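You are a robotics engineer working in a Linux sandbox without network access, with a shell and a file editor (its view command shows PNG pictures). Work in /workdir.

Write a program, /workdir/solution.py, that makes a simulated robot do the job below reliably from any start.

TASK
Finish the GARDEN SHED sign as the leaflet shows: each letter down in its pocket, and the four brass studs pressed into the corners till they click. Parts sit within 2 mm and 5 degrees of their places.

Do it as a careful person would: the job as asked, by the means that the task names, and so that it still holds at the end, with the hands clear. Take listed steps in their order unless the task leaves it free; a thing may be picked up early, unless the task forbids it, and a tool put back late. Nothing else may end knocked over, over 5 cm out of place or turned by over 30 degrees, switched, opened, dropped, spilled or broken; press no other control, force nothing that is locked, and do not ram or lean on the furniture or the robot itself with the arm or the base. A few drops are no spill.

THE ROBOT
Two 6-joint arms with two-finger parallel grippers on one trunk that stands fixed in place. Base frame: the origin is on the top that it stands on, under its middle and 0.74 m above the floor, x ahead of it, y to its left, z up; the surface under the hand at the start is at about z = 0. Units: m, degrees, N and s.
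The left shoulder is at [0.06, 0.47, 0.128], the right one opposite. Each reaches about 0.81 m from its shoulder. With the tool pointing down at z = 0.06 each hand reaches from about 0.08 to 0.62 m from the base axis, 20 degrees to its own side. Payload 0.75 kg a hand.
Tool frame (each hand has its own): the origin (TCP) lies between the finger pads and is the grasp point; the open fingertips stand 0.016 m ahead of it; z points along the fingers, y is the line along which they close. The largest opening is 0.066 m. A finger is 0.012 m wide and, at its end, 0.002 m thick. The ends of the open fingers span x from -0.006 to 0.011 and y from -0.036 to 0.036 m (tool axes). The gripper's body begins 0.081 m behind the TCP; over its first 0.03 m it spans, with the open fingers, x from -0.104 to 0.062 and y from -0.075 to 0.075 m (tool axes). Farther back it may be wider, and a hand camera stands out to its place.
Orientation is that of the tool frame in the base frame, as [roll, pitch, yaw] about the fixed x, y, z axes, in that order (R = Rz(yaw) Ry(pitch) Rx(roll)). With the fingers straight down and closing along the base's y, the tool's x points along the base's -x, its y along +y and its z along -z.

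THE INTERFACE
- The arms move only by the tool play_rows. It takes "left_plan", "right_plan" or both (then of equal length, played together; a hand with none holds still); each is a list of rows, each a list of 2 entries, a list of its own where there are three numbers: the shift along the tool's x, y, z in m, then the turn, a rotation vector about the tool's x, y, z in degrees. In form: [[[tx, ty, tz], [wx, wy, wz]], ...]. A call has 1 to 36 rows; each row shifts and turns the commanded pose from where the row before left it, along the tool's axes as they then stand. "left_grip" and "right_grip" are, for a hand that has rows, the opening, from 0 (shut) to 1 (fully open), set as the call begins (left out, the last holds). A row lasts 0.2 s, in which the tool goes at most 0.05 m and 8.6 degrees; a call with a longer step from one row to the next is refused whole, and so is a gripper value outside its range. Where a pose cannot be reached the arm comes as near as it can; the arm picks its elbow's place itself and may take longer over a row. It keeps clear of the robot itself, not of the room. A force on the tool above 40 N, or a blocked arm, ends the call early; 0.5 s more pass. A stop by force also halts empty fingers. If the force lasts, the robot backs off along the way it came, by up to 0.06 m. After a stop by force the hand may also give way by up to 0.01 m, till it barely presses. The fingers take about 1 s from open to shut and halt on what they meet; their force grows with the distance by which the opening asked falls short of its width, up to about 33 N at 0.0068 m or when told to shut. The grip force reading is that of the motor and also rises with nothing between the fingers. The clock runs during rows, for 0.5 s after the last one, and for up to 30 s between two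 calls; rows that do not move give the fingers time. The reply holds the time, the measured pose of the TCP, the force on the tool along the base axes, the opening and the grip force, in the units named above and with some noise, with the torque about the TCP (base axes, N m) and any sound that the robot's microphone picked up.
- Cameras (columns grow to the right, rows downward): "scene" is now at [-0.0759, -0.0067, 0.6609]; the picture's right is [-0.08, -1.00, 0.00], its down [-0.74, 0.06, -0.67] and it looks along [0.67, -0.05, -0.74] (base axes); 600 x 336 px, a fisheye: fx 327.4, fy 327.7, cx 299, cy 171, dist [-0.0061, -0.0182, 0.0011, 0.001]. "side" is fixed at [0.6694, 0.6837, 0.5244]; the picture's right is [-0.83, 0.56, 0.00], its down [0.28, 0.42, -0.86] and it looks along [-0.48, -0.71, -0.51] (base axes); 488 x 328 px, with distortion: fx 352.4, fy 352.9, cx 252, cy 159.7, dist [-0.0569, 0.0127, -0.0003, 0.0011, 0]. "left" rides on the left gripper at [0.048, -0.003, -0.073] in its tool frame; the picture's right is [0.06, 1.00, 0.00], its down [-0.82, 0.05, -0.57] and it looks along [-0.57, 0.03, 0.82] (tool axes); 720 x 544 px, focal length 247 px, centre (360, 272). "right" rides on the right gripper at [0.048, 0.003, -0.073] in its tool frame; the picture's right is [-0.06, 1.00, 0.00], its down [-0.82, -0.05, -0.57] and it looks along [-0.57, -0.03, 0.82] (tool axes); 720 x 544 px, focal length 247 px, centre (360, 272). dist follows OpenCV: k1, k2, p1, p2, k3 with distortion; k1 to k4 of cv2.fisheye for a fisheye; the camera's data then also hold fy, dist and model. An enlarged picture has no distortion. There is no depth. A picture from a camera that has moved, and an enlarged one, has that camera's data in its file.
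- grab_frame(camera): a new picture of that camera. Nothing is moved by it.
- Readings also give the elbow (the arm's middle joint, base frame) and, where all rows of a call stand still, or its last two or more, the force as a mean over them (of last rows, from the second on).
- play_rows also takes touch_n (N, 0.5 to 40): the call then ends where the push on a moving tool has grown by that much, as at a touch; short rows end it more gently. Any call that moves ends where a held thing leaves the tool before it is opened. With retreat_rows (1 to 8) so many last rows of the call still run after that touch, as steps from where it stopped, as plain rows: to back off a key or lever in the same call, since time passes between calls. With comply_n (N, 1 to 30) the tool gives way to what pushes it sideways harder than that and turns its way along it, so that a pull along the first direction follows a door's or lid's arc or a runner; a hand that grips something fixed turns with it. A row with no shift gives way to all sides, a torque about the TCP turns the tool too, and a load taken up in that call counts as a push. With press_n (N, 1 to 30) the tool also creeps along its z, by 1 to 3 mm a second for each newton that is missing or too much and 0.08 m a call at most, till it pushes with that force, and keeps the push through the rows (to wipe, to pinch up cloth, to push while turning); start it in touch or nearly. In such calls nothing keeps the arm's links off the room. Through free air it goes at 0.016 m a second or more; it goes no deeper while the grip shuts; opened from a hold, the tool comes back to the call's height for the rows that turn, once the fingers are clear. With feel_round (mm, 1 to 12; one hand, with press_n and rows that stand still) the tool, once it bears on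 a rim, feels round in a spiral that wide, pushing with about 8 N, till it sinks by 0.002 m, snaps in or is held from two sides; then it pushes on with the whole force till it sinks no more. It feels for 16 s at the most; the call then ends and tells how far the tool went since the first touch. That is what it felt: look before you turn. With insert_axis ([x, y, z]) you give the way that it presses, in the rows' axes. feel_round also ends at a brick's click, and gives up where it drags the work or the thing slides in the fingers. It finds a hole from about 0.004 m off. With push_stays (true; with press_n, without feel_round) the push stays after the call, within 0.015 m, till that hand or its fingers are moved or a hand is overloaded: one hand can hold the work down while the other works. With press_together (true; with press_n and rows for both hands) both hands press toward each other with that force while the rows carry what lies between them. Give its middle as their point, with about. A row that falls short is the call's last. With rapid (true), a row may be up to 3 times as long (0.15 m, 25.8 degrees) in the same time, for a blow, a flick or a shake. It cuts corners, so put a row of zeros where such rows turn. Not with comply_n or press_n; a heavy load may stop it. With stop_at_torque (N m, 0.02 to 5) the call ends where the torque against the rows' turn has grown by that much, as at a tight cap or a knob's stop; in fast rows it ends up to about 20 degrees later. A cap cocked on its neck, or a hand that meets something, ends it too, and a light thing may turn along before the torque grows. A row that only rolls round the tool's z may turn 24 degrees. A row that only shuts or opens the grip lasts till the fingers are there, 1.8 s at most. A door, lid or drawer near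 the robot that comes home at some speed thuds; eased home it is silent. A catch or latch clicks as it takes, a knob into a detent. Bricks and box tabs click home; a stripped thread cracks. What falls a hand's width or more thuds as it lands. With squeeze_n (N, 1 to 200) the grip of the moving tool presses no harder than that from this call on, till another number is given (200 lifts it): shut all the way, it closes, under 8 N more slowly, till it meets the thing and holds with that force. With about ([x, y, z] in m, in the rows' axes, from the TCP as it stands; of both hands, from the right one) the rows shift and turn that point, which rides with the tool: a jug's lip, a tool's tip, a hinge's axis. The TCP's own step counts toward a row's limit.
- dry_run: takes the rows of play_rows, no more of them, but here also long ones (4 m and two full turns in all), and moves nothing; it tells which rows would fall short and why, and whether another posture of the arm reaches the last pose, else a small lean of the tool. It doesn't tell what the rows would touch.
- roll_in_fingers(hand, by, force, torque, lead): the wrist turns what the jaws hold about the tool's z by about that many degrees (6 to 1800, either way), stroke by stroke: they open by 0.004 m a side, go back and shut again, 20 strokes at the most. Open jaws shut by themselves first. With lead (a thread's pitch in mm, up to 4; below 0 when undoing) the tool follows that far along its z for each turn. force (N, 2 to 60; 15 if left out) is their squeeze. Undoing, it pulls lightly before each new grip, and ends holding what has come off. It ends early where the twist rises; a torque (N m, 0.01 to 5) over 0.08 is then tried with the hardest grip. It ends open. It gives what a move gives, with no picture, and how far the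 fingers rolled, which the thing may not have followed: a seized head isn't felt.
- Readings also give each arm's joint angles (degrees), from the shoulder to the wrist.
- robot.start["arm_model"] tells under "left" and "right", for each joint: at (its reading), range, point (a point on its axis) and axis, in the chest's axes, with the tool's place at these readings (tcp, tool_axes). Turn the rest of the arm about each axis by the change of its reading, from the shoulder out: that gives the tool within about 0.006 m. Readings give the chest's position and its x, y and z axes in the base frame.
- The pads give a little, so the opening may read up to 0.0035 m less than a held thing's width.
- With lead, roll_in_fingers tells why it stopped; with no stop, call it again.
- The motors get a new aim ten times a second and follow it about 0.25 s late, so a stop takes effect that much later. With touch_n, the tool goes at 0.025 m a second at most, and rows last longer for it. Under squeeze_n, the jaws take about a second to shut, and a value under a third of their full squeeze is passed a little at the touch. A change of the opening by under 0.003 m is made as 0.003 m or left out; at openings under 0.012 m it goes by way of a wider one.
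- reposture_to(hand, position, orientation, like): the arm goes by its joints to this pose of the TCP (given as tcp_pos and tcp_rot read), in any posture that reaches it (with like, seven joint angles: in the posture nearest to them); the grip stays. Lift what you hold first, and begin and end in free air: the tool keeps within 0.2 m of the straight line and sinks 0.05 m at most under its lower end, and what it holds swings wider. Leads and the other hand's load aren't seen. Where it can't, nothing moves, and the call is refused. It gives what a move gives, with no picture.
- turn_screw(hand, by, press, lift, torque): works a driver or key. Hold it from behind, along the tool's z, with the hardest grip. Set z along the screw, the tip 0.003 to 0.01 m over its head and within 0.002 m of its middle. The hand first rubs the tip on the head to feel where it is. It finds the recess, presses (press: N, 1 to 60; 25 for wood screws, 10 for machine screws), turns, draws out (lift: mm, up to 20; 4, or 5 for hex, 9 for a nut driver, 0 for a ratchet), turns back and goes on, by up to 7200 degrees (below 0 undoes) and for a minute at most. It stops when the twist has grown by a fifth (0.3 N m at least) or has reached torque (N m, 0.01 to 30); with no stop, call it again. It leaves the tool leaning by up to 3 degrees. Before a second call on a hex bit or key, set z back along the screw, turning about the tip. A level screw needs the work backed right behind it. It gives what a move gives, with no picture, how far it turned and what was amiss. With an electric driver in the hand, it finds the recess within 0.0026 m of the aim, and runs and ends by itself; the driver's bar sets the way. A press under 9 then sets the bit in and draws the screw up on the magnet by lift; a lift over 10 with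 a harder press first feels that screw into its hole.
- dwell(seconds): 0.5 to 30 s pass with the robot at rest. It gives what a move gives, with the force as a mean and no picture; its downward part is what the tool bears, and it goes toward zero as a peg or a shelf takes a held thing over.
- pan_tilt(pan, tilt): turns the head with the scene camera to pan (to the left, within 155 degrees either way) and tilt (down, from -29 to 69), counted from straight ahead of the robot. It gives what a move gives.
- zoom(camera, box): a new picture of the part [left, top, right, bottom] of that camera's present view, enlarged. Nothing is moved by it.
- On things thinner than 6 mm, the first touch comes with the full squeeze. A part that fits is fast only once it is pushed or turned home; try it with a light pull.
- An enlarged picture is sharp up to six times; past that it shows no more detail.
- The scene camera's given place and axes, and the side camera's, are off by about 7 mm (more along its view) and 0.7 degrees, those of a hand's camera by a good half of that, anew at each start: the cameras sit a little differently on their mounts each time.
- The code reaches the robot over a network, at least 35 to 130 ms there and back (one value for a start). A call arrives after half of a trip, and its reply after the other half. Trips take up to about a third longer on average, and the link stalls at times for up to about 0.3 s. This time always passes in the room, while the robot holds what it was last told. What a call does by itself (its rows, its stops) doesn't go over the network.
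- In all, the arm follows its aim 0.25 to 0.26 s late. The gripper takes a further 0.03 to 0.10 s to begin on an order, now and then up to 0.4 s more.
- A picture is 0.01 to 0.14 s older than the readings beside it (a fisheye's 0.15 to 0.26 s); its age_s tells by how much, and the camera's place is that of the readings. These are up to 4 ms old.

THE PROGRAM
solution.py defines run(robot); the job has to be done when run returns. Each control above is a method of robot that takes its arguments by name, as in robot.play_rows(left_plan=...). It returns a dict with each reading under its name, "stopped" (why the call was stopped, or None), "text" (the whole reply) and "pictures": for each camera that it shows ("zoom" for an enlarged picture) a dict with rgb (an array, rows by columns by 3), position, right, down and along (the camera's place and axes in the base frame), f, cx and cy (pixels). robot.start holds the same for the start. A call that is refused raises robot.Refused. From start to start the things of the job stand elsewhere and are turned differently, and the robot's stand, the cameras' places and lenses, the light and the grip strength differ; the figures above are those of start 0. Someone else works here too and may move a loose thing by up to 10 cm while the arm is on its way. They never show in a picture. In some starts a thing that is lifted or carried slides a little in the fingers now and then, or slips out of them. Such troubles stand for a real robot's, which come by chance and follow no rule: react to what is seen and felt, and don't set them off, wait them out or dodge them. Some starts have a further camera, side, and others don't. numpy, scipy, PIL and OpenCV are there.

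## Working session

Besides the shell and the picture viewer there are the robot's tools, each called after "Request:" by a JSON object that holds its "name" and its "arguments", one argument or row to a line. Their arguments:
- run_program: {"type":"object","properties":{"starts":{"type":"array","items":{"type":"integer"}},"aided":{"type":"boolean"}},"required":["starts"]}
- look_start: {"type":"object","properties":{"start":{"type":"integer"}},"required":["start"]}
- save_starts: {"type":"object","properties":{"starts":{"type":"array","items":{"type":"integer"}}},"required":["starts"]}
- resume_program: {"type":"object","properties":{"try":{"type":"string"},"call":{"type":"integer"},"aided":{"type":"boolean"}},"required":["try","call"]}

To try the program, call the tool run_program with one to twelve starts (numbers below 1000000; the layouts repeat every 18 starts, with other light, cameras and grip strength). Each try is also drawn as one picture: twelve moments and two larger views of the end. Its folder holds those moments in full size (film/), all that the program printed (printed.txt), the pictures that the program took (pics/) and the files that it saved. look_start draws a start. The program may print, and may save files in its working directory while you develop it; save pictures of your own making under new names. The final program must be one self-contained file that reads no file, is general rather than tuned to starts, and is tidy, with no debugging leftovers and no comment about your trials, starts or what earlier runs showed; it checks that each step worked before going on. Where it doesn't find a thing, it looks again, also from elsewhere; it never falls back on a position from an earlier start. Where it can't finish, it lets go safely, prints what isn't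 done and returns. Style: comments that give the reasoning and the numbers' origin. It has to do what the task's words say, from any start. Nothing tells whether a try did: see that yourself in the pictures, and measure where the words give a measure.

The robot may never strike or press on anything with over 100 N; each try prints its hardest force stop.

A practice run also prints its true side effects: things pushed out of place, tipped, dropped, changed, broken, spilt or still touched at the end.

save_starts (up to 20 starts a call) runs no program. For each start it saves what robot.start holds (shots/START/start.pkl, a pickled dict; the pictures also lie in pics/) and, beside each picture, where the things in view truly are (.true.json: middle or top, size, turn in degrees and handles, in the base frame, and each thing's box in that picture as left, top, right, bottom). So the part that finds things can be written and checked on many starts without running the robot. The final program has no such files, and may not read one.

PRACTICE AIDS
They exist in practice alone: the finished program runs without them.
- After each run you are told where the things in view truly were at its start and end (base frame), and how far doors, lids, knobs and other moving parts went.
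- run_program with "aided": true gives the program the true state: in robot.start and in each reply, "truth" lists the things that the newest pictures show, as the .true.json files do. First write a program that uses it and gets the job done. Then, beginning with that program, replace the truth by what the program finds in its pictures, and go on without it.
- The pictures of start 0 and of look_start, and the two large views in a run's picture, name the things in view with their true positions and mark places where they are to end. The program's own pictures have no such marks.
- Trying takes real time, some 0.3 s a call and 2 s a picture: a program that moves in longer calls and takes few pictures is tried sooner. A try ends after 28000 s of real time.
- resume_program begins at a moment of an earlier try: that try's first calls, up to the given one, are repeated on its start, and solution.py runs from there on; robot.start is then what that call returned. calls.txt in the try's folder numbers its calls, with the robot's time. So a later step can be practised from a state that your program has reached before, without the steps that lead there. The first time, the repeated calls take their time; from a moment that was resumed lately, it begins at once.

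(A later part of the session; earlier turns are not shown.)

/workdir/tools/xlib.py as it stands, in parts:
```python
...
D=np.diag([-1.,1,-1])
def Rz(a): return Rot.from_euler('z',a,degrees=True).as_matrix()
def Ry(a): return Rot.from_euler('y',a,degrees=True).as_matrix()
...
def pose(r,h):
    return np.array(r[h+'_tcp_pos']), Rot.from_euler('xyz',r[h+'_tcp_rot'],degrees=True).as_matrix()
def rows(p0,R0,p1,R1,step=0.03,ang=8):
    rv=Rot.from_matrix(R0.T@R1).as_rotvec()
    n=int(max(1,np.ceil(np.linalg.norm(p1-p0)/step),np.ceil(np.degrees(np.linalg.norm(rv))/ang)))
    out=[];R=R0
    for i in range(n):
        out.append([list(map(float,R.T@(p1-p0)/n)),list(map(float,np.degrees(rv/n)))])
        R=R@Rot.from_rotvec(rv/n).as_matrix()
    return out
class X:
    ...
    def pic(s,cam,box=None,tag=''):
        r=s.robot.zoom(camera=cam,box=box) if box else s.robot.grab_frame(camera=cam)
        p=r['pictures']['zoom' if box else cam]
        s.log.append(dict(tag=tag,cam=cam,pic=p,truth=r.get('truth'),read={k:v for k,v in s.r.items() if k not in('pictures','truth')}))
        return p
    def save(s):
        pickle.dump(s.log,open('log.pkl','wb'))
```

View /workdir/v/a.png

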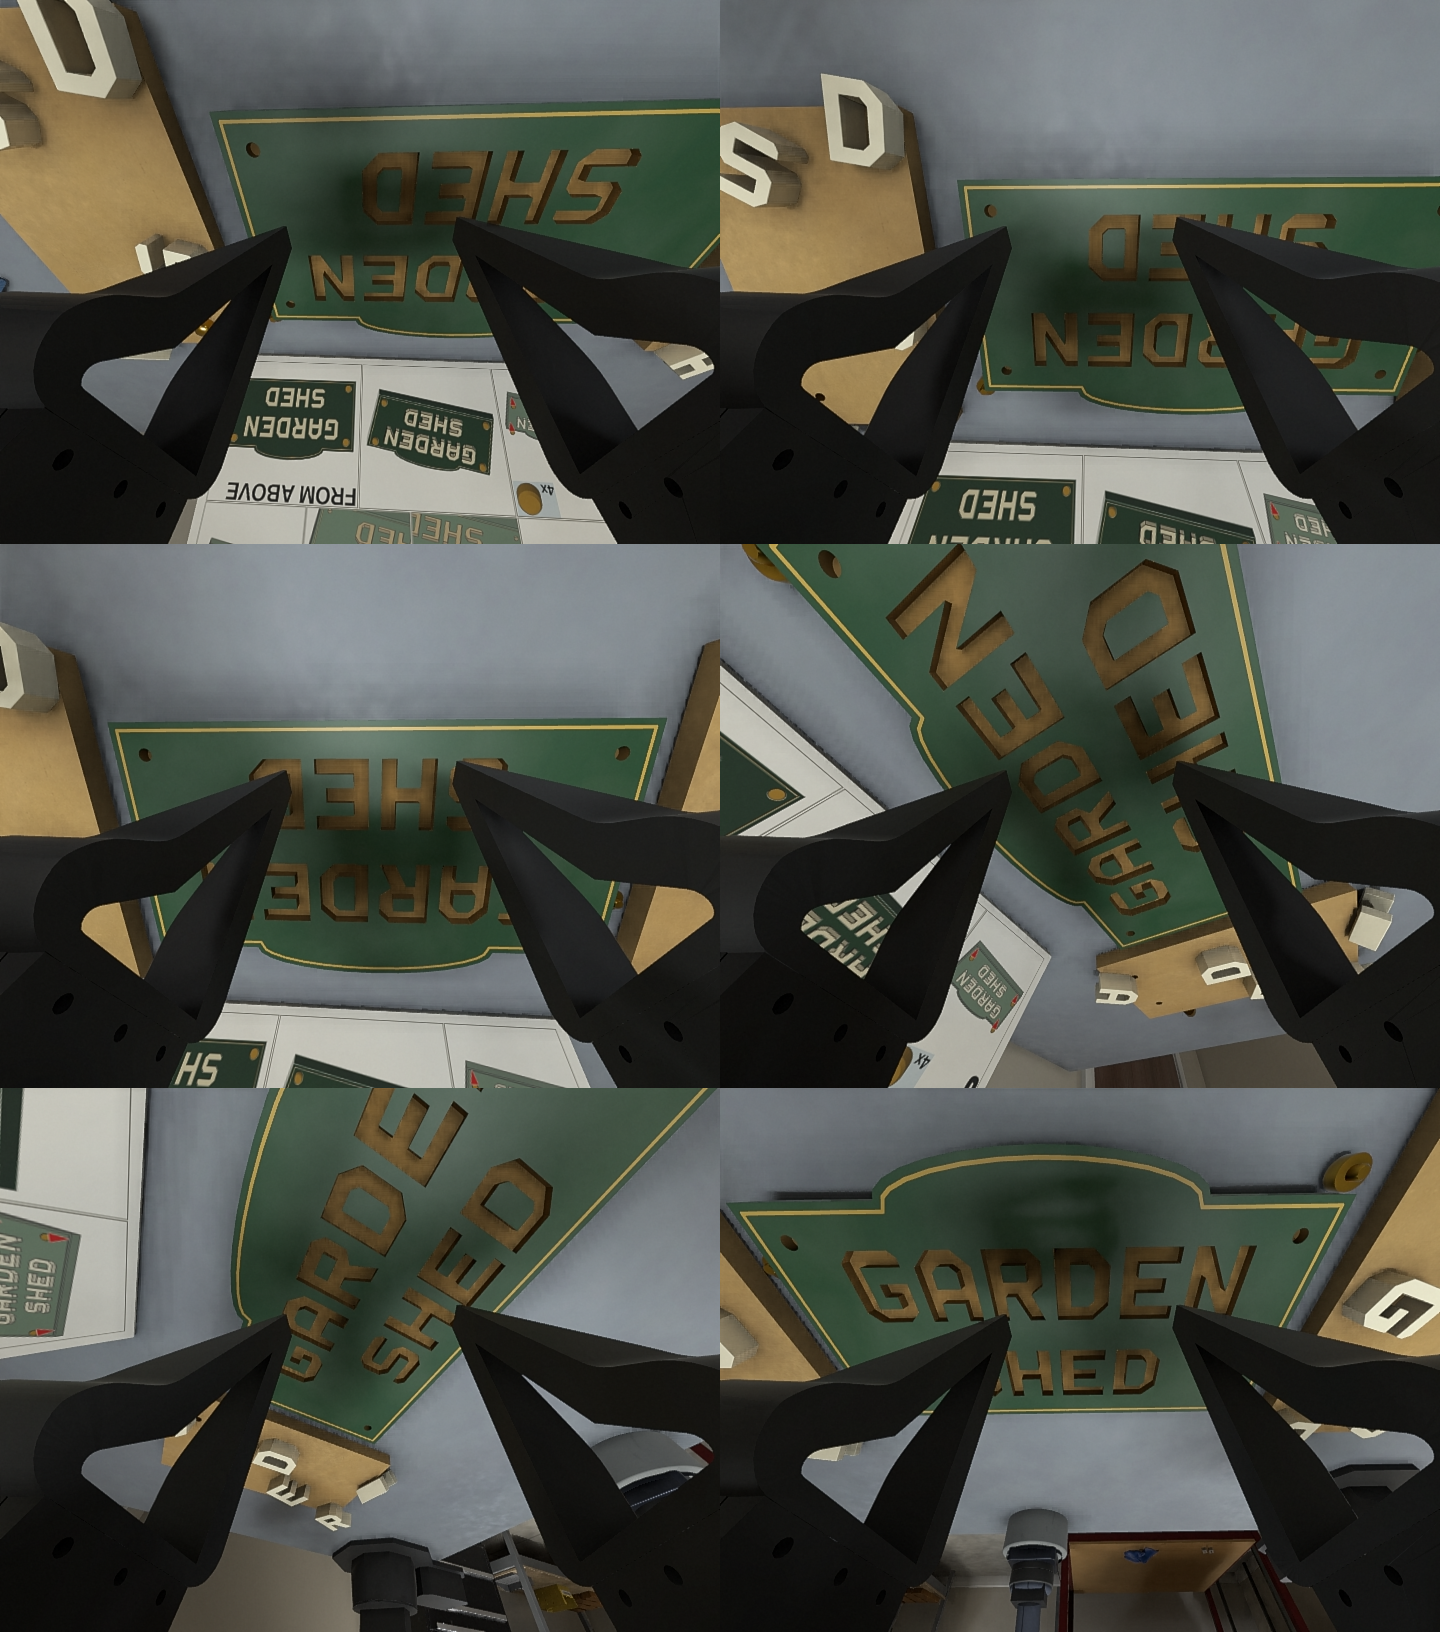

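```bash
cd /workdir; cat >> tools/xlib.py <<'E'
SH={'left':np.array([0.06,0.47,0.128]),'right':np.array([0.06,-0.47,0.128])}
def rot(ax,a):
    return Rot.from_rotvec(np.array(ax,float)*a).as_matrix()
class Kin:
    def __init__(s,model,chest):
        k=[0,1,3,4,5,6]
        s.at=np.radians(np.array(model['at'])[k]); s.pt=np.array(model['point'])[k]+chest
        s.ax=np.array(model['axis'])[k]; s.ax/=np.linalg.norm(s.ax,axis=1)[:,None]
        s.tcp=np.array(model['tcp'])+chest; s.R=Rot.from_matrix(np.array(model['tool_axes']).T).as_matrix()
    def fk(s,q,jac=False):
        R=np.eye(3);t=np.zeros(3);A=[];P=[]
        for i in range(6):
            a=R@s.ax[i];p=R@s.pt[i]+t;A.append(a);P.append(p)
            Q=rot(a,q[i]-s.at[i]);R=Q@R;t=Q@(t-p)+p
        p=R@s.tcp+t
        if jac: return p,R@s.R,np.array([np.r_[np.cross(a,p-o),a] for a,o in zip(A,P)]).T
        return p,R@s.R
    def ik(s,p,R,q):
        q=q.copy()
        for i in range(30):
            p0,R0,J=s.fk(q,True)
            e=np.r_[p-p0,Rot.from_matrix(R@R0.T).as_rotvec()]
            if np.abs(e).max()<1e-7:break
            q+=np.linalg.solve(J,e)
        return q
E
cat > tools/a1.py <<'E'
import sys;sys.path.insert(0,'tools')
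from xlib import *
import re
st=pickle.load(open('shots/0/start.pkl','rb'))
for h in ('left','right'):
    K=Kin(st['arm_model'][h],np.array(st['chest position']))
    p,R,J=K.fk(np.zeros(6),True);print(h,p,R,J,sep='\n')
p,R=pose(st,'right'); p=np.array([0.33,-0.1,0.12]);R=D.copy()
q=K.at.copy()
for l in open('runs/003_start0/printed.txt'):
    m=re.match(r'(go|zero|ax\d -?1|r[yz] -?1) ([\d.]+) (\[.*?\]) (\[.*?\]) (\[.*?\]) (\[.*?\])',l)
    if not m: continue
    t=m[1]
    if t[:2]=='ax':
        v=np.zeros(3);v[int(t[2])]=int(t[4:])*0.001;p=p+R@v
    if t[0]=='r':
        R=R@rot([0,1,0] if t[1]=='y' else [0,0,1],np.radians(0.5*int(t[3:])))
    q=K.ik(p,R,q)
    qm=np.array(eval(m[5]))[[0,1,3,4,5,6]]
    print(t.ljust(7),np.round(np.degrees(q),2),np.round(np.degrees(q)-qm,2), np.round((K.fk(np.radians(qm))[0]-eval(m[3]))*1000,1))
E
python3 tools/a1.py
```

```text
left
[0.1192 0.4702 0.9276]
[[ 1.      0.001  -0.0007]
 [-0.001   1.      0.    ]
 [ 0.0007 -0.      1.    ]]
[[-0.      0.7997  0.4997 -0.0001  0.1997 -0.0001]
 [-0.0594 -0.0001 -0.      0.0001 -0.      0.0001]
 [-0.     -0.0594  0.0001 -0.      0.0001  0.    ]
 [ 0.      0.0001  0.0001  0.      0.0001 -0.    ]
 [ 0.      1.      1.     -0.      1.      0.    ]
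 [-1.      0.     -0.     -1.      0.     -1.    ]]
right
[ 0.1193 -0.4698  0.9276]
[[ 1.     -0.0006 -0.0008]
 [ 0.0006  1.      0.0001]
 [ 0.0008 -0.0001  1.    ]]
[[ 0.      0.7997  0.4996  0.      0.1997  0.    ]
 [ 0.0595 -0.0001 -0.0001 -0.0001 -0.     -0.0001]
 [-0.     -0.0595  0.0001  0.      0.0001  0.    ]
 [ 0.      0.0001  0.0001 -0.      0.0002  0.    ]
 [ 0.      1.      1.      0.      1.      0.0001]
 [ 1.      0.      0.      1.     -0.      1.    ]]
go      [53.85 21.49 81.12  0.04 77.41 53.79] [-0.15  0.19  1.12 -0.06 -0.89 -0.01] [-0.2 -0.1 -0.2]
zero    [53.85 21.49 81.12  0.04 77.41 53.79] [-0.15  0.19  1.12 -0.06 -0.69 -0.01] [0.1 0.2 0.6]
zero    [53.85 21.49 81.12  0.04 77.41 53.79] [-0.15  0.19  1.12 -0.06 -0.69 -0.01] [0.1 0.2 0.6]
zero    [53.85 21.49 81.12  0.04 77.41 53.79] [-0.15  0.19  1.12 -0.06 -0.69 -0.01] [0.1 0.2 0.6]
zero    [53.85 21.49 81.12  0.04 77.41 53.79] [-0.15  0.19  1.12 -0.06 -0.69 -0.01] [0.1 0.2 0.6]
ax0 1   [53.95 21.37 81.3   0.04 77.35 53.9 ] [-0.05  0.07  1.   -0.06 -0.65  0.1 ] [-0.1  0.1  0. ]
ax0 1   [54.05 21.26 81.48  0.04 77.28 54.  ] [ 0.05 -0.04  1.08 -0.06 -0.72  0.2 ] [-0.1  0.2  0. ]
ax0 1   [54.15 21.15 81.66  0.04 77.22 54.1 ] [ 0.15 -0.15  0.76 -0.06 -0.38  0.3 ] [-0.2  0.3  0.2]
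ax0 1   [54.25 21.03 81.84  0.04 77.16 54.2 ] [ 0.15 -0.27  0.54 -0.06 -0.24  0.4 ] [-0.2  0.3  0.1]
ax0 1   [54.36 20.92 82.01  0.04 77.09 54.3 ] [ 0.26 -0.38  0.41 -0.06 -0.21  0.4 ] [ 0.2 -0.1 -0. ]
ax0 1   [54.46 20.81 82.19  0.04 77.03 54.41] [ 0.16 -0.49  0.49 -0.06 -0.17  0.41] [-0.   0.2  0.4]
ax0 1   [54.56 20.7  82.36  0.04 76.97 54.51] [ 0.16 -0.7   0.36 -0.06 -0.13  0.41] [-0.2  0.5 -0.3]
ax0 1   [54.66 20.58 82.53  0.04 76.91 54.61] [ 0.26 -0.82  0.43 -0.06 -0.19  0.51] [-0.4  0.1 -0.7]
ax0 1   [54.77 20.47 82.71  0.04 76.85 54.71] [ 0.27 -0.93  0.21 -0.06 -0.15  0.41] [ 0.  -0.3 -0.8]
ax0 1   [54.87 20.36 82.88  0.04 76.78 54.82] [ 0.17 -1.04  0.38 -0.06 -0.22  0.42] [-0.3  0.5 -0.2]
ax0 -1  [54.77 20.47 82.71  0.04 76.85 54.71] [ 0.07 -0.93  0.11 -0.06 -0.15  0.31] [-0.6  0.1 -0.8]
ax0 -1  [54.66 20.58 82.53  0.04 76.91 54.61] [-0.04 -0.82 -0.07 -0.06 -0.09  0.21] [-0.6  0.1 -0.7]
ax0 -1  [54.56 20.7  82.36  0.04 76.97 54.51] [-0.14 -0.7  -0.24 -0.06 -0.03  0.11] [-0.6  0.1 -0.7]
ax0 -1  [54.46 20.81 82.19  0.04 77.03 54.41] [-0.24 -0.49 -0.41 -0.06  0.03  0.01] [-0.5  0.1  0.1]
ax0 -1  [54.36 20.92 82.01  0.04 77.09 54.3 ] [-0.24 -0.38 -0.49 -0.06  0.09  0.  ] [-0.3  0.4  0.5]
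ax0 -1  [54.25 21.03 81.84  0.04 77.16 54.2 ] [-0.25 -0.27 -0.56 -0.06  0.16  0.  ] [-0.5  0.3  0.2]
ax0 -1  [54.15 21.15 81.66  0.04 77.22 54.1 ] [-0.15 -0.15 -0.44 -0.06  0.22 -0.  ] [-0.1 -0.2  0.1]
ax0 -1  [54.05 21.26 81.48  0.04 77.28 54.  ] [-0.05 -0.04 -0.62 -0.06  0.28  0.1 ] [ 0.1 -0.3  0.1]
ax0 -1  [53.95 21.37 81.3   0.04 77.35 53.9 ] [-0.05  0.07 -0.4  -0.06  0.25  0.1 ] [-0.1 -0.2  0.3]
ax0 -1  [53.85 21.49 81.12  0.04 77.41 53.79] [-0.15  0.19 -0.48 -0.06  0.31 -0.01] [-0.2  0.2  0.4]
ax1 1   [53.92 21.65 80.88  0.04 77.5  53.87] [ 0.02  0.35 -0.42 -0.06  0.3   0.07] [0.1 0.  0.2]
ax1 1   [54.   21.8  80.63  0.04 77.59 53.94] [ 0.1   0.5  -0.47 -0.06  0.29  0.14] [-0.1 -0.2 -0.2]
ax1 1   [54.07 21.96 80.38  0.04 77.68 54.02] [ 0.17  0.56 -0.42 -0.06  0.38  0.22] [ 0.  -0.1 -0.1]
ax1 1   [54.14 22.12 80.13  0.04 77.77 54.09] [ 0.14  0.62 -0.37 -0.06  0.27  0.29] [-0.3  0.4 -0.1]
ax1 1   [54.21 22.28 79.88  0.04 77.86 54.16] [ 0.21  0.58 -0.42 -0.06  0.36  0.36] [-0.3  0.1 -0.4]
ax1 1   [54.29 22.44 79.63  0.04 77.96 54.23] [ 0.29  0.64 -0.37 -0.06  0.26  0.43] [-0.2 -0.1 -0.4]
ax1 1   [54.36 22.6  79.38  0.04 78.05 54.31] [ 0.16  0.7  -0.52 -0.06  0.25  0.41] [-0.6 -0.  -0.5]
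ax1 1   [54.43 22.76 79.12  0.04 78.14 54.38] [ 0.23  0.76 -0.58 -0.06  0.34  0.38] [-0.   0.   0.3]
ax1 1   [54.5  22.92 78.87  0.04 78.24 54.45] [ 0.2   0.72 -0.63 -0.06  0.44  0.45] [-0.1  0.2 -0.2]
ax1 1   [54.57 23.08 78.61  0.04 78.33 54.52] [ 0.17  0.58 -0.59 -0.06  0.43  0.42] [-0.2 -0.  -0.5]
ax1 -1  [54.5  22.92 78.87  0.04 78.24 54.45] [ 0.1   0.42 -0.33 -0.06  0.34  0.35] [-0.2 -0.  -0.5]
ax1 -1  [54.43 22.76 79.12  0.04 78.14 54.38] [ 0.03  0.26 -0.08 -0.06  0.24  0.28] [-0.2 -0.  -0.5]
ax1 -1  [54.36 22.6  79.38  0.04 78.05 54.31] [-0.04  0.1   0.18 -0.06  0.15  0.21] [-0.2 -0.  -0.5]
ax1 -1  [54.29 22.44 79.63  0.04 77.96 54.23] [-0.11 -0.06  0.43 -0.06  0.06  0.13] [-0.2 -0.  -0.5]
ax1 -1  [54.21 22.28 79.88  0.04 77.86 54.16] [-0.19 -0.22  0.48 -0.06 -0.04  0.06] [-0.5  0.1 -0.4]
ax1 -1  [54.14 22.12 80.13  0.04 77.77 54.09] [-0.26 -0.38  0.53 -0.06 -0.13 -0.01] [-0.2  0.5 -0.2]
ax1 -1  [54.07 21.96 80.38  0.04 77.68 54.02] [-0.13 -0.54  0.58 -0.06 -0.22  0.02] [ 0.1  0.  -0.3]
ax1 -1  [54.   21.8  80.63  0.04 77.59 53.94] [-0.2  -0.7   0.43 -0.06 -0.11 -0.06] [-0.   0.2 -0.3]
ax1 -1  [53.92 21.65 80.88  0.04 77.5  53.87] [-0.18 -0.85  0.38 -0.06 -0.1  -0.03] [-0.3  0.2 -0.3]
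ax1 -1  [53.85 21.49 81.12  0.04 77.41 53.79] [-0.25 -1.01  0.52 -0.06 -0.19 -0.11] [-0.3  0.3 -0.1]
ax2 1   [53.85 21.53 81.25  0.04 77.24 53.79] [-0.15 -0.97  0.55 -0.06 -0.36 -0.01] [-0.4 -0.1 -0.2]
ax2 1   [53.85 21.58 81.38  0.04 77.07 53.79] [-0.15 -0.92  0.58 -0.06 -0.23 -0.01] [-0.2  0.5  0. ]
ax2 1   [53.85 21.62 81.5   0.04 76.9  53.79] [-0.15 -0.88  0.6  -0.06 -0.3  -0.01] [-0.3  0.4  0. ]
ax2 1   [53.85 21.67 81.63  0.04 76.73 53.79] [-0.15 -0.83  0.53 -0.06 -0.27 -0.01] [-0.4  0.2 -0.2]
ax2 1   [53.85 21.71 81.75  0.04 76.56 53.79] [-0.15 -0.79  0.55 -0.06 -0.24 -0.01] [-0.   0.4  0. ]
ax2 1   [53.85 21.76 81.87  0.04 76.39 53.79] [-0.15 -0.74  0.47 -0.06 -0.31 -0.01] [-0.4 -0.1 -0.5]
ax2 1   [53.85 21.81 82.    0.04 76.22 53.79] [-0.15 -0.69  0.3  -0.06 -0.28 -0.01] [-0.2  0.2 -0.4]
ax2 1   [53.85 21.86 82.12  0.04 76.05 53.79] [-0.05 -0.64  0.42 -0.06 -0.25  0.09] [ 0.2 -0.1 -0. ]
ax2 1   [53.85 21.9  82.24  0.04 75.88 53.79] [-0.05 -0.6   0.34 -0.06 -0.12  0.09] [ 0.1  0.1 -0.6]
ax2 1   [53.85 21.95 82.36  0.04 75.71 53.79] [-0.05 -0.55  0.46 -0.06 -0.19  0.09] [ 0.2  0.2 -0.3]
ax2 -1  [53.85 21.9  82.24  0.04 75.88 53.79] [-0.05 -0.6   0.34 -0.06 -0.02  0.09] [ 0.2  0.2 -0.3]
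ax2 -1  [53.85 21.86 82.12  0.04 76.05 53.79] [-0.05 -0.64  0.22 -0.06  0.15  0.09] [ 0.2  0.3 -0.3]
ax2 -1  [53.85 21.81 82.    0.04 76.22 53.79] [-0.05 -0.69  0.1  -0.06  0.32  0.09] [ 0.2  0.3 -0.3]
ax2 -1  [53.85 21.76 81.87  0.04 76.39 53.79] [-0.05 -0.74 -0.03 -0.06  0.29  0.09] [ 0.1  0.1 -0.2]
ax2 -1  [53.85 21.71 81.75  0.04 76.56 53.79] [-0.05 -0.79 -0.15 -0.06  0.46  0.09] [ 0.1  0.1 -0.2]
ax2 -1  [53.85 21.67 81.63  0.04 76.73 53.79] [-0.05 -0.83 -0.27 -0.06  0.33  0.09] [-0.2  0.1 -0.1]
ax2 -1  [53.85 21.62 81.5   0.04 76.9  53.79] [-0.05 -0.88 -0.4  -0.06  0.4   0.09] [-0.1  0.2 -0.1]
ax2 -1  [53.85 21.58 81.38  0.04 77.07 53.79] [-0.05 -0.92 -0.52 -0.06  0.47  0.09] [-0.2  0.  -0.1]
ax2 -1  [53.85 21.53 81.25  0.04 77.24 53.79] [-0.05 -0.97 -0.65 -0.06  0.54  0.09] [ 0.2  0.1 -0.3]
ax2 -1  [53.85 21.49 81.12  0.04 77.41 53.79] [-0.05 -1.01 -0.68 -0.06  0.51  0.09] [ 0.  -0.1 -0.2]
rz 1    [53.85 21.49 81.12  0.04 77.41 54.29] [-0.05 -1.01 -0.38 -0.16  0.11  0.39] [-0.2  0.1 -0.2]
rz 1    [53.85 21.49 81.12  0.04 77.41 54.79] [-0.05 -1.01 -0.38 -0.06  0.11  0.09] [-0.1  0.1 -0.2]
rz 1    [53.85 21.49 81.12  0.04 77.41 55.29] [-0.05 -1.01 -0.38 -0.06  0.11  0.49] [-0.  -0.  -0.4]
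rz 1    [53.85 21.49 81.12  0.04 77.41 55.79] [-0.05 -1.01 -0.38 -0.06  0.01  0.09] [-0.5 -0.2 -0.4]
rz 1    [53.85 21.49 81.12  0.04 77.41 56.29] [-0.05 -1.01 -0.28 -0.06  0.01  0.49] [ 0.   0.1 -0.1]
rz 1    [53.85 21.49 81.12  0.04 77.41 56.79] [-0.05 -1.01 -0.28  0.04  0.01 -0.01] [ 0.1  0.1 -0.2]
rz 1    [53.85 21.49 81.12  0.04 77.41 57.29] [-0.05 -1.01 -0.28 -0.06  0.01  0.39] [ 0.   0.3 -0.3]
rz 1    [53.85 21.49 81.12  0.04 77.41 57.79] [-0.05 -1.01 -0.18  0.04 -0.09 -0.11] [-0.1 -0.1 -0.7]
rz -1   [53.85 21.49 81.12  0.04 77.41 57.29] [-0.05 -1.01 -0.18 -0.16 -0.09 -0.21] [-0.3 -0.  -0.7]
rz -1   [53.85 21.49 81.12  0.04 77.41 56.79] [-0.05 -1.01 -0.18 -0.16 -0.09 -0.21] [-0.2 -0.1 -0.7]
rz -1   [53.85 21.49 81.12  0.04 77.41 56.29] [-0.05 -1.01 -0.08 -0.06 -0.09 -0.61] [ 0.1  0.3 -0.2]
rz -1   [53.85 21.49 81.12  0.04 77.41 55.79] [-0.05 -1.01 -0.18 -0.16 -0.09 -0.21] [-0.3 -0.  -0.7]
rz -1   [53.85 21.49 81.12  0.04 77.41 55.29] [-0.05 -1.01 -0.18 -0.06 -0.09 -0.51] [-0.2 -0.1 -0.7]
rz -1   [53.85 21.49 81.12  0.04 77.41 54.79] [-0.05 -1.01 -0.08 -0.06 -0.09 -0.11] [ 0.2  0.2 -0.4]
rz -1   [53.85 21.49 81.12  0.04 77.41 54.29] [-0.05 -1.01 -0.08 -0.16 -0.19 -0.11] [-0.2 -0.  -0.6]
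rz -1   [53.85 21.49 81.12  0.04 77.41 53.79] [-0.05 -1.01 -0.08 -0.06 -0.19 -0.31] [-0.1 -0.1 -0.6]
ry 1    [53.67 21.69 80.81  0.45 77.82 53.53] [-0.23 -0.81 -0.39  0.25  0.22 -0.17] [-0.3 -0.  -0.6]
ry 1    [53.5  21.89 80.5   0.86 78.23 53.27] [-0.3  -0.61 -0.5   0.26  0.43 -0.23] [-0.4  0.2 -0.5]
ry 1    [53.32 22.1  80.18  1.26 78.65 53.02] [-0.28 -0.4  -0.42  0.26  0.25 -0.28] [-0.   0.4 -0.2]
ry 1    [53.15 22.31 79.86  1.67 79.06 52.77] [-0.25 -0.19 -0.44  0.17  0.26 -0.33] [-0.   0.  -0.5]
ry 1    [52.98 22.51 79.55  2.07 79.48 52.53] [-0.02  0.01 -0.35 -0.13  0.28  0.03] [ 0.1  0.1 -0.5]
ry 1    [52.81 22.73 79.23  2.46 79.89 52.29] [-0.09  0.23 -0.27 -0.14  0.09 -0.01] [-0.5  0.1 -0.8]
ry 1    [52.64 22.94 78.91  2.86 80.31 52.06] [-0.06  0.44 -0.39 -0.04  0.31 -0.04] [ 0.3  0.2 -0.4]
ry 1    [52.47 23.15 78.6   3.25 80.73 51.83] [-0.23  0.45 -0.2   0.15  0.03 -0.27] [ 0.2  0.2 -0.1]
ry -1   [52.64 22.94 78.91  2.86 80.31 52.06] [-0.06  0.24  0.11 -0.24 -0.39 -0.04] [-0.1  0.4 -0.1]
ry -1   [52.81 22.73 79.23  2.46 79.89 52.29] [ 0.11  0.03  0.43 -0.44 -0.41  0.19] [-0.2  0.4 -0. ]
ry -1   [52.98 22.51 79.55  2.07 79.48 52.53] [ 0.28 -0.19  0.45 -0.53 -0.32  0.43] [-0.2  0.2  0.3]
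ry -1   [53.15 22.31 79.86  1.67 79.06 52.77] [ 0.05 -0.39  0.46 -0.23 -0.14  0.27] [-0.5  0.5 -0.1]
ry -1   [53.32 22.1  80.18  1.26 78.65 53.02] [ 0.22 -0.6   0.78 -0.54 -0.55  0.52] [-0.2  0.3  0. ]
ry -1   [53.5  21.89 80.5   0.86 78.23 53.27] [ 0.2  -0.81  1.   -0.34 -0.77  0.37] [ 0.1 -0.1 -0.1]
ry -1   [53.67 21.69 80.81  0.45 77.82 53.53] [ 0.27 -1.01  0.61 -0.45 -0.48  0.53] [ 0.  -0.2 -0.1]
ry -1   [53.85 21.49 81.12  0.04 77.41 53.79] [ 0.25 -1.21  0.92 -0.46 -0.79  0.49] [-0.1  0.   0. ]
```

```bash
cd /workdir; cat >> tools/xlib.py <<'E'
class X2(X):
    def __init__(s,robot):
        X.__init__(s,robot)
        s.cmd={h:pose(s.r,h) for h in('left','right')}
    def go(s,h,p,R=D,grip=None,hold=0,**kw):
        p0,R0=s.cmd[h];p=np.array(p,float)
        rr=rows(p0,R0,p,R)+[[[0,0,0],[0,0,0]]]*hold
        a={h+'_plan':rr}
        if grip is not None: a[h+'_grip']=grip
        s.r=s.robot.play_rows(**a,**kw)
        s.cmd[h]=(p,R)
        for l in s.r['text'].split('\n'):
            if 'reach' in l or 'stop' in l: print('!!',p,l)
        return s.r
    def box(s,h,P,half):
        p,R=pose(s.r,h);c=s.robot.start['pictures'][h];p0,R0=pose(s.robot.start,h)
        M=np.array([c['right'],c['down'],c['along']])@R0@R.T; o=p+R@R0.T@(c['position']-p0)
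        v=M@(np.array(P)-o);u=c['f']*v[:2]/v[2]+[c['cx'],c['cy']];w=c['f']*half/v[2]
        return [float(max(0,u[0]-w*1.32)),float(max(0,u[1]-w)),float(min(720,u[0]+w*1.32)),float(min(544,u[1]+w))]
E
cat tools/xlib.py > solution.py; cat >> solution.py <<'E'
def run(robot):
    x=X2(robot)
    LET={'A':('left',[0.367,0.297],10),'D':('left',[0.477,0.203],-2),'E':('left',[0.418,0.155],109),'N':('left',[0.327,0.2],115),'R':('left',[0.268,0.306],-18),
     'G':('right',[0.386,-0.277],17),'H':('right',[0.372,-0.405],25),'S':('right',[0.26,-0.275],148),'E2':('right',[0.3,-0.401],21),'D2':('right',[0.432,-0.34],-96)}
    for k,(h,c,yaw) in LET.items():
        if k=='G': x.go('left',[0.2,0.35,0.15])
        R=Ry(8)@D
        x.go(h,[c[0]+0.04,c[1],0.10],R,hold=2)
        x.pic(h,x.box(h,c+[0.035],0.042),tag=k)
        x.go(h,[c[0]-0.02,c[1]-0.02,0.08],D,hold=2)
        x.pic(h,x.box(h,c+[0.035],0.042),tag=k+'b')
    # plaque at (0.345,-0.057) yaw 18
    for p in ([0.27,-0.08,0.15],[0.36,-0.06,0.15],[0.42,-0.1,0.14]):
        x.go('right',p,D,hold=2)
        x.pic('right',tag='pl')
        for b in ([120,0,360,181],[360,0,600,181],[120,120,360,301],[360,120,600,301],[240,60,480,241]):
            x.pic('right',b,tag='pl')
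    x.go('right',[0.2,-0.4,0.15])
    x.go('left',[0.25,0.0,0.15],Rz(-90)@D,hold=2)
    x.save()
E
```

```text
(no output)
```

Request:
{"name": "run_program", "arguments": {
  "starts": [1]
}}

```text
start 1: the program ran to its end; ended at 56 s after 64 calls; force stops 0; side effects: none; picture: runs/004_start1/film.png
truly, at the start (base frame, m): shed plaque middle [0.345, -0.057, 0.014], turned 18.0 degrees; cut g letter middle [0.386, -0.277, 0.026], turned 17.0 degrees; cut a letter middle [0.367, 0.297, 0.026], turned 10.0 degrees; cut r letter middle [0.268, 0.306, 0.026], turned -18.0 degrees; cut d letter middle [0.432, -0.34, 0.026], turned -96.0 degrees; cut e letter middle [0.418, 0.155, 0.026], turned 109.0 degrees; cut n letter middle [0.327, 0.2, 0.026], turned 115.0 degrees; cut s letter middle [0.26, -0.275, 0.026], turned 148.0 degrees; cut h letter middle [0.372, -0.405, 0.026], turned 25.0 degrees; cut e letter middle [0.3, -0.401, 0.026], turned 21.0 degrees; cut d letter middle [0.477, 0.203, 0.026], turned -2.0 degrees; brass corner stud middle [0.48, 0.27, 0.02], turned -90.0 degrees; brass corner stud middle [0.546, 0.296, 0.009], turned 56.0 degrees; brass corner stud middle [0.48, -0.3, 0.02], turned -90.0 degrees; brass corner stud middle [0.496, -0.43, 0.009], turned -122.0 degrees; letter board middle [0.38, 0.23, 0.009], turned -90.0 degrees
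truly, at the end (base frame, m): shed plaque middle [0.345, -0.057, 0.014], turned 18.0 degrees; cut g letter middle [0.386, -0.277, 0.026], turned 17.0 degrees; cut a letter middle [0.367, 0.297, 0.026], turned 10.0 degrees; cut r letter middle [0.268, 0.306, 0.026], turned -18.0 degrees; cut d letter middle [0.432, -0.34, 0.026], turned -96.0 degrees; cut e letter middle [0.418, 0.155, 0.026], turned 109.0 degrees; cut n letter middle [0.327, 0.2, 0.026], turned 115.0 degrees; cut s letter middle [0.26, -0.275, 0.026], turned 148.0 degrees; cut h letter middle [0.372, -0.405, 0.026], turned 25.0 degrees; cut e letter middle [0.3, -0.401, 0.026], turned 21.0 degrees; cut d letter middle [0.477, 0.203, 0.026], turned -2.0 degrees; brass corner stud middle [0.48, 0.27, 0.02], turned -90.0 degrees; brass corner stud middle [0.546, 0.296, 0.009], turned 56.0 degrees; brass corner stud middle [0.48, -0.3, 0.02], turned -90.0 degrees; brass corner stud middle [0.496, -0.43, 0.009], turned -122.0 degrees; spelling board middle [0.38, -0.34, 0.009], turned -90.0 degrees
```

```bash
cd /workdir; python3 -c "
import cv2,numpy as np,pickle
L=pickle.load(open('runs/004_start1/log.pkl','rb'))
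a=[cv2.resize(l['pic']['rgb'][:,:,::-1],None,fx=0.6,fy=0.6,interpolation=cv2.INTER_AREA) for l in L if l['tag']!='pl']
cv2.imwrite('v/a.png',np.vstack([np.hstack(a[i*4:i*4+4]) for i in range(5)]))
"
```

```text
(no output)
```

View /workdir/v/a.png

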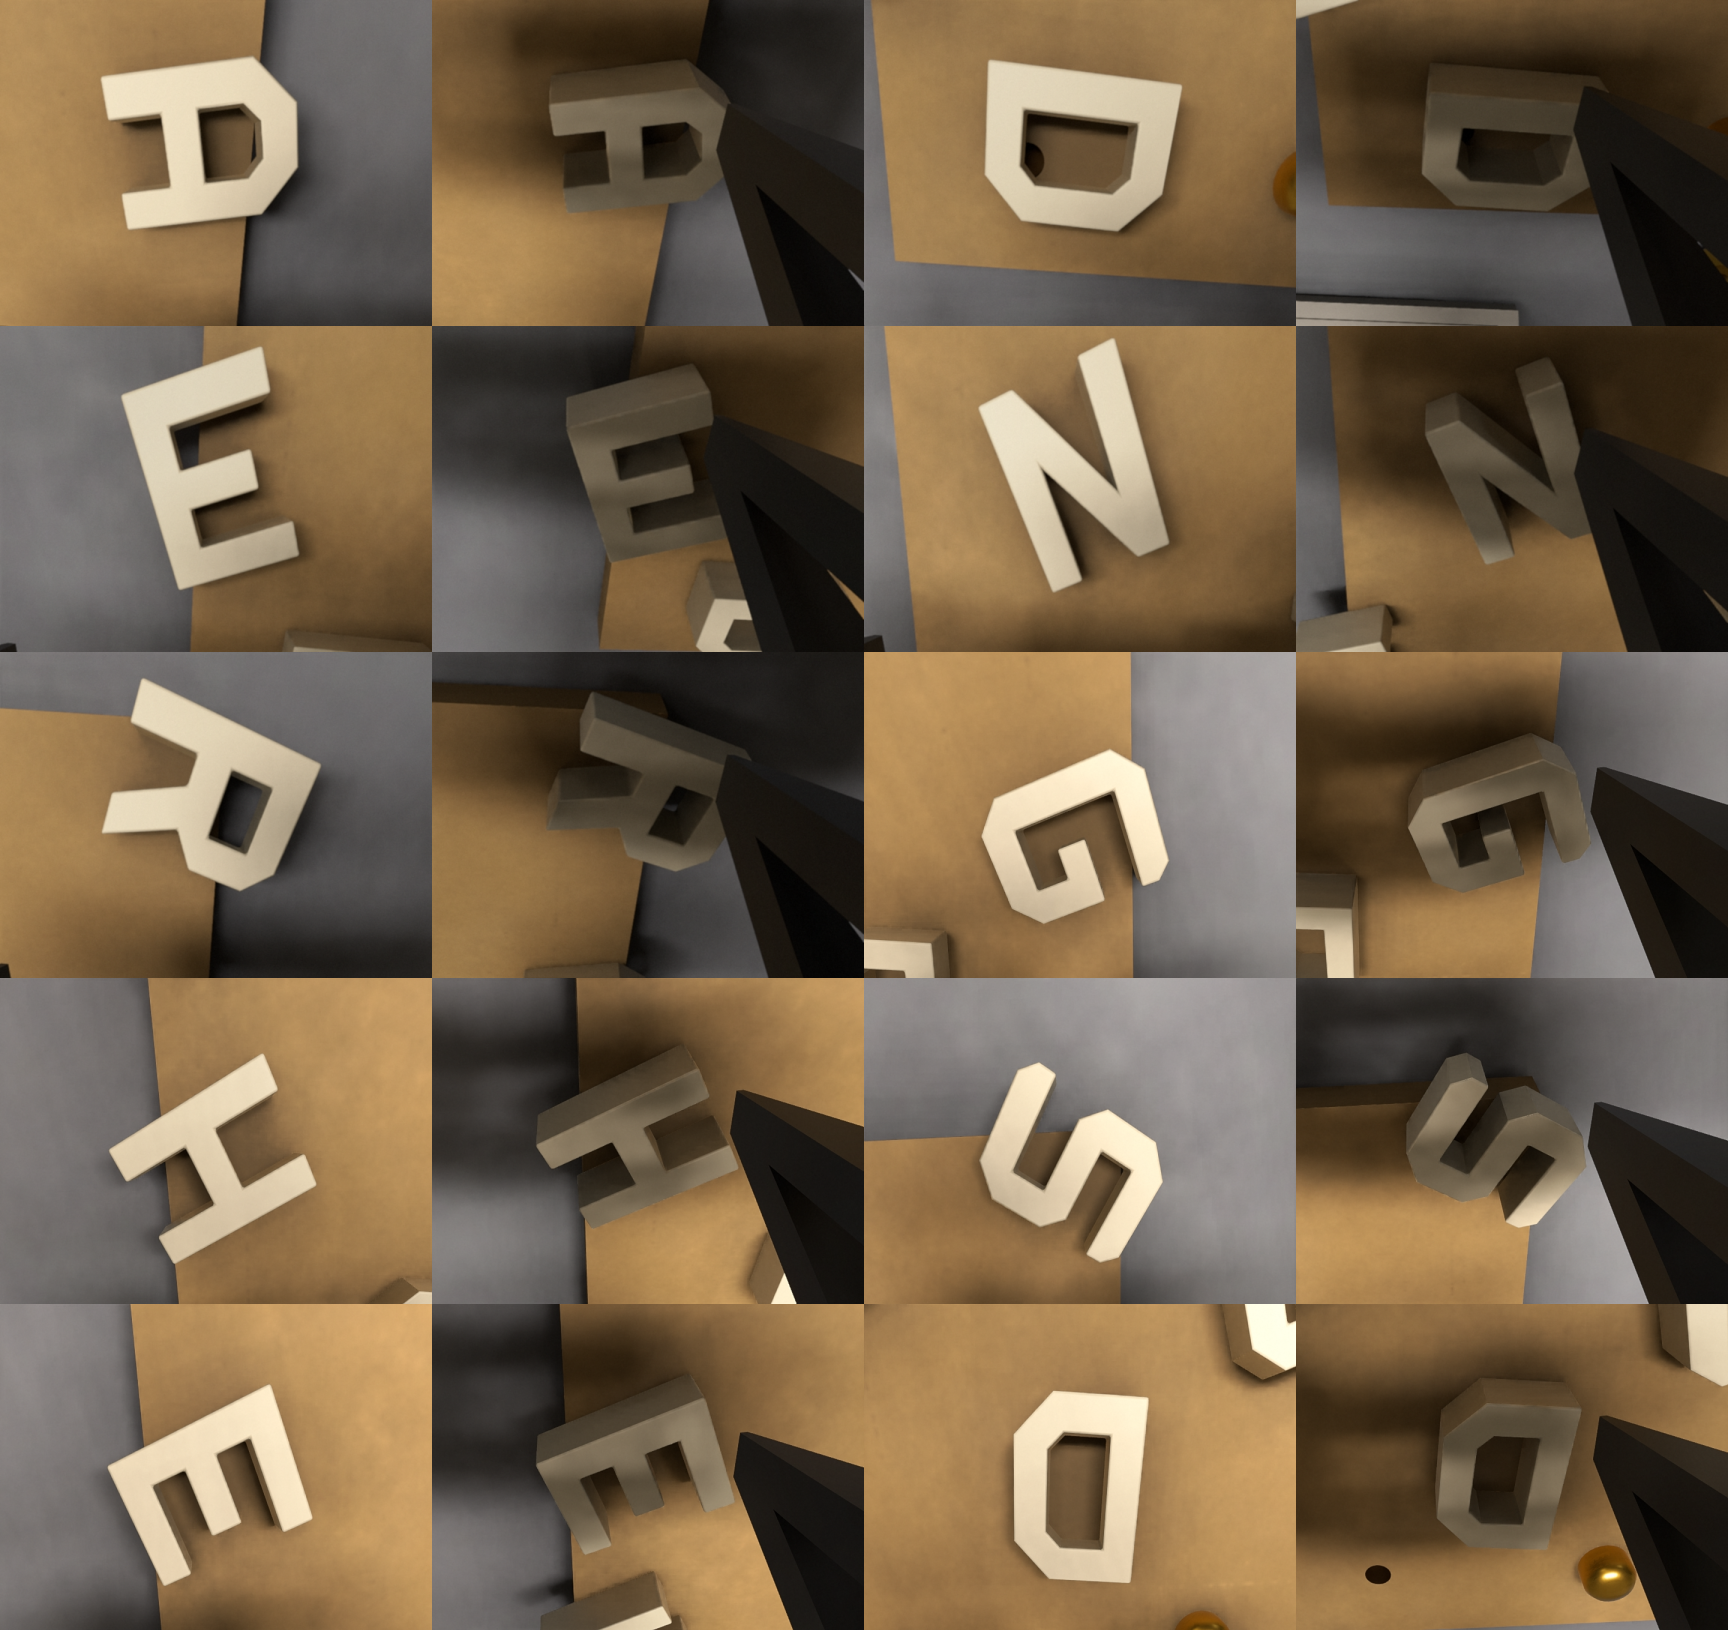

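```bash
cd /workdir; cat > tools/a2.py <<'E'
import sys;sys.path.insert(0,'tools')
from xlib import *
from scipy.optimize import least_squares
from scipy.ndimage import map_coordinates, gaussian_filter
L=pickle.load(open('runs/004_start1/log.pkl','rb'))
YAW={'A':10,'D':-2,'E':109,'N':115,'R':-18,'G':17,'H':25,'S':148,'E2':21,'D2':-96}
for l in L:
    k=l['tag']
    if k not in YAW: continue
    p=l['pic'];b=gaussian_filter(p['rgb'][:,:,2].astype(float),1.0)
    m=(b>0.78*np.percentile(b[172:372,260:460],90)).astype(np.uint8)
    g=p['rgb'].astype(float); m&=(g[...,0]>g[...,2]*1.05)
    m=cv2.morphologyEx(m,cv2.MORPH_OPEN,np.ones((3,3)))
    n,lab,stt,cen=cv2.connectedComponentsWithStats(m)
    i=1+np.argmax(stt[1:,4]); cs,_=cv2.findContours((lab==i).astype(np.uint8),cv2.RETR_CCOMP,cv2.CHAIN_APPROX_NONE)
    loops=[]
    for c in cs:
        if len(c)<100: continue
        v=cv2.approxPolyDP(c,3.0,True)[:,0].astype(float)
        lines=[]
        for a,bb in zip(v,np.roll(v,-1,0)):
            d=bb-a;ln=np.linalg.norm(d);d/=ln;nn=np.array([-d[1],d[0]])
            if ln<12: continue
            s=np.linspace(4,ln-4,20);o=np.arange(-5,5.01,0.25)
            P=a+s[:,None,None]*d+o[None,:,None]*nn
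            val=map_coordinates(b,[P[...,1],P[...,0]],order=3);gr=np.abs(np.gradient(val,axis=1))
            w=np.maximum(gr-0.6*gr.max(1,keepdims=True),0);off=(w*o).sum(1)/w.sum(1)
            pts=a+s[:,None]*d+off[:,None]*nn
            vx,vy,x0,y0=cv2.fitLine(pts.astype(np.float32),cv2.DIST_HUBER,0,0.01,0.01)[:,0]
            lines.append(np.cross([x0,y0,1],[x0+vx,y0+vy,1]))
        V=[np.cross(a,bb) for a,bb in zip(lines,lines[1:]+lines[:1])]
        loops.append(np.array([v[:2]/v[2] for v in V]))
    M=np.array([p['right'],p['down'],p['along']])
    def back(x):
        Q=Rz(-YAW[k])@Rot.from_rotvec(x).as_matrix()
        out=[]
        for v in loops:
            r=np.c_[(v-[p['cx'],p['cy']])/p['f'],np.ones(len(v))]@M@Q.T
            out.append(r[:,:2]/-r[:,2:]*140)
        return out
    sel=None
    def res(x):
        e=np.vstack([np.roll(v,-1,0)-v for v in back(x)])
        ang=np.degrees(np.arctan2(e[:,1],e[:,0]));a=(ang+45)%90-45
        return np.where(np.abs(a)<10,a,0)*np.linalg.norm(e,axis=1)/57
    r=least_squares(res,np.zeros(3))
    o=back(r.x);al=np.vstack(o);lo,hi=al.min(0),al.max(0);sc=46/(hi[1]-lo[1])
    print(k,np.degrees(r.x).round(2),'rms',np.std(r.fun).round(3),'w',((hi[0]-lo[0])*sc).round(2))
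    for v in o: print('   ',[tuple(map(float,a)) for a in ((v-lo)*sc).round(2)])
E
python3 tools/a2.py
```

```text
A [ 0.56 -3.17  0.34] rms 0.041 w 34.05
    [(0.0, 0.0), (8.85, 0.01), (8.86, 12.77), (9.65, 13.0), (25.16, 13.08), (25.18, 0.01), (34.04, 0.03), (34.05, 36.31), (24.02, 46.0), (10.14, 45.98), (0.04, 36.15)]
    [(12.93, 37.21), (21.0, 37.32), (25.17, 33.27), (25.07, 22.04), (8.89, 22.02), (8.9, 33.16)]
D [ 0.66 -2.    0.59] rms 0.026 w 33.91
    [(23.94, 0.01), (33.91, 10.02), (33.91, 35.97), (23.88, 45.98), (0.01, 46.0), (0.0, 0.0)]
    [(8.83, 36.73), (9.72, 37.06), (21.01, 37.1), (25.1, 33.05), (25.11, 12.92), (21.05, 8.76), (8.85, 8.84)]
E [-2.1  -3.59  0.52] rms 0.218 w 34.55
    [(0.0, 46.0), (0.04, 0.0), (18.05, 0.11), (17.62, 4.95), (24.75, 4.69), (24.97, 6.3), (20.72, 6.96), (34.55, 6.77), (25.26, 9.02), (8.9, 8.9), (8.92, 18.49), (26.95, 18.59), (26.9, 27.48), (8.86, 27.52), (8.91, 37.15), (33.85, 37.14), (33.72, 45.93)]
N [-4.83 -5.12 -0.07] rms 0.343 w 33.64
    [(24.97, 45.73), (25.02, 17.04), (8.93, 45.89), (0.0, 46.0), (0.07, 0.0), (9.08, 0.22), (9.04, 28.85), (21.58, 6.93), (22.15, 10.16), (26.6, 12.37), (33.64, 11.27), (33.58, 45.62)]
R [-0.07 -1.35  0.03] rms 0.074 w 33.92
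    [(8.85, 0.01), (8.86, 16.62), (9.46, 17.09), (15.34, 17.09), (16.24, 16.71), (24.08, 0.08), (33.86, 0.13), (25.97, 18.06), (33.89, 24.08), (33.92, 39.07), (26.84, 45.86), (22.59, 45.88), (19.3, 42.08), (14.42, 41.75), (13.7, 41.75), (13.0, 40.87), (19.25, 32.62), (8.33, 45.95), (0.02, 46.0), (0.0, 0.0)]
    [(8.84, 37.15), (25.08, 37.12), (25.05, 26.04), (8.91, 26.06)]
G [-1.28 -1.72  0.63] rms 0.08 w 33.12
    [(0.02, 39.31), (0.0, 7.88), (6.76, 0.92), (22.79, 0.93), (22.07, 1.93), (21.78, 0.0), (23.52, 9.7), (8.59, 9.7), (8.59, 37.52), (33.08, 37.58), (33.12, 42.27), (29.22, 45.99), (6.79, 46.0)]
H [ 0.67 -0.73  0.47] rms 0.028 w 33.87
    [(0.01, 0.08), (9.2, 0.0), (8.81, 0.01), (8.82, 18.5), (25.06, 18.51), (25.08, 0.03), (33.87, 0.06), (33.87, 45.93), (25.07, 46.0), (25.08, 27.45), (8.82, 27.46), (8.81, 45.96), (0.0, 45.96)]
S [ 2.78 -1.28  0.9 ] rms 0.054 w 34.01
    [(7.09, 45.99), (5.62, 44.57), (5.72, 39.09), (4.3, 37.0), (5.95, 33.48), (4.61, 31.09), (0.06, 27.26), (0.14, 24.21), (5.38, 18.81), (25.11, 18.71), (25.11, 8.93), (0.0, 8.89), (0.05, 4.08), (3.84, 0.0), (27.04, 0.04), (34.01, 7.1), (33.95, 22.16), (28.36, 27.51), (8.81, 27.7), (8.8, 37.29), (33.83, 37.35), (33.84, 42.22), (29.77, 46.0)]
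E2 [ 0.31 -0.92  0.88] rms 0.044 w 33.94
    [(0.0, 0.0), (33.93, 0.02), (33.94, 8.85), (8.87, 8.86), (8.96, 18.54), (26.89, 18.57), (26.93, 27.44), (8.85, 27.46), (8.96, 37.18), (33.9, 37.22), (33.86, 46.0), (0.0, 46.0)]
D2 [ 1.33 -0.43  0.86] rms 0.04 w 33.91
    [(33.89, 10.03), (33.91, 35.97), (23.88, 45.97), (0.01, 46.0), (0.0, 0.0), (23.96, 0.04)]
    [(8.81, 8.87), (8.79, 37.12), (20.98, 37.21), (25.16, 33.1), (25.17, 12.96), (21.05, 8.77)]
```

```bash
cd /workdir; cat > tools/a3.py <<'E'
import sys;sys.path.insert(0,'tools')
from xlib import *
L=pickle.load(open('runs/004_start1/log.pkl','rb'))
P=[l['pic'] for l in L if l['tag']=='pl']
cv2.imwrite('v/a.png',np.vstack([np.hstack([cv2.resize(P[i*6+j]['rgb'][:,:,::-1],None,fx=0.8,fy=0.8,interpolation=cv2.INTER_AREA) for j in (0,1,5)]) for i in range(3)]))
g=[l['pic'] for l in L if l['tag']=='G'][0]
cv2.imwrite('v/b.png',g['rgb'][:,:,::-1])
E
python3 tools/a3.py
```

```text
(no output)
```

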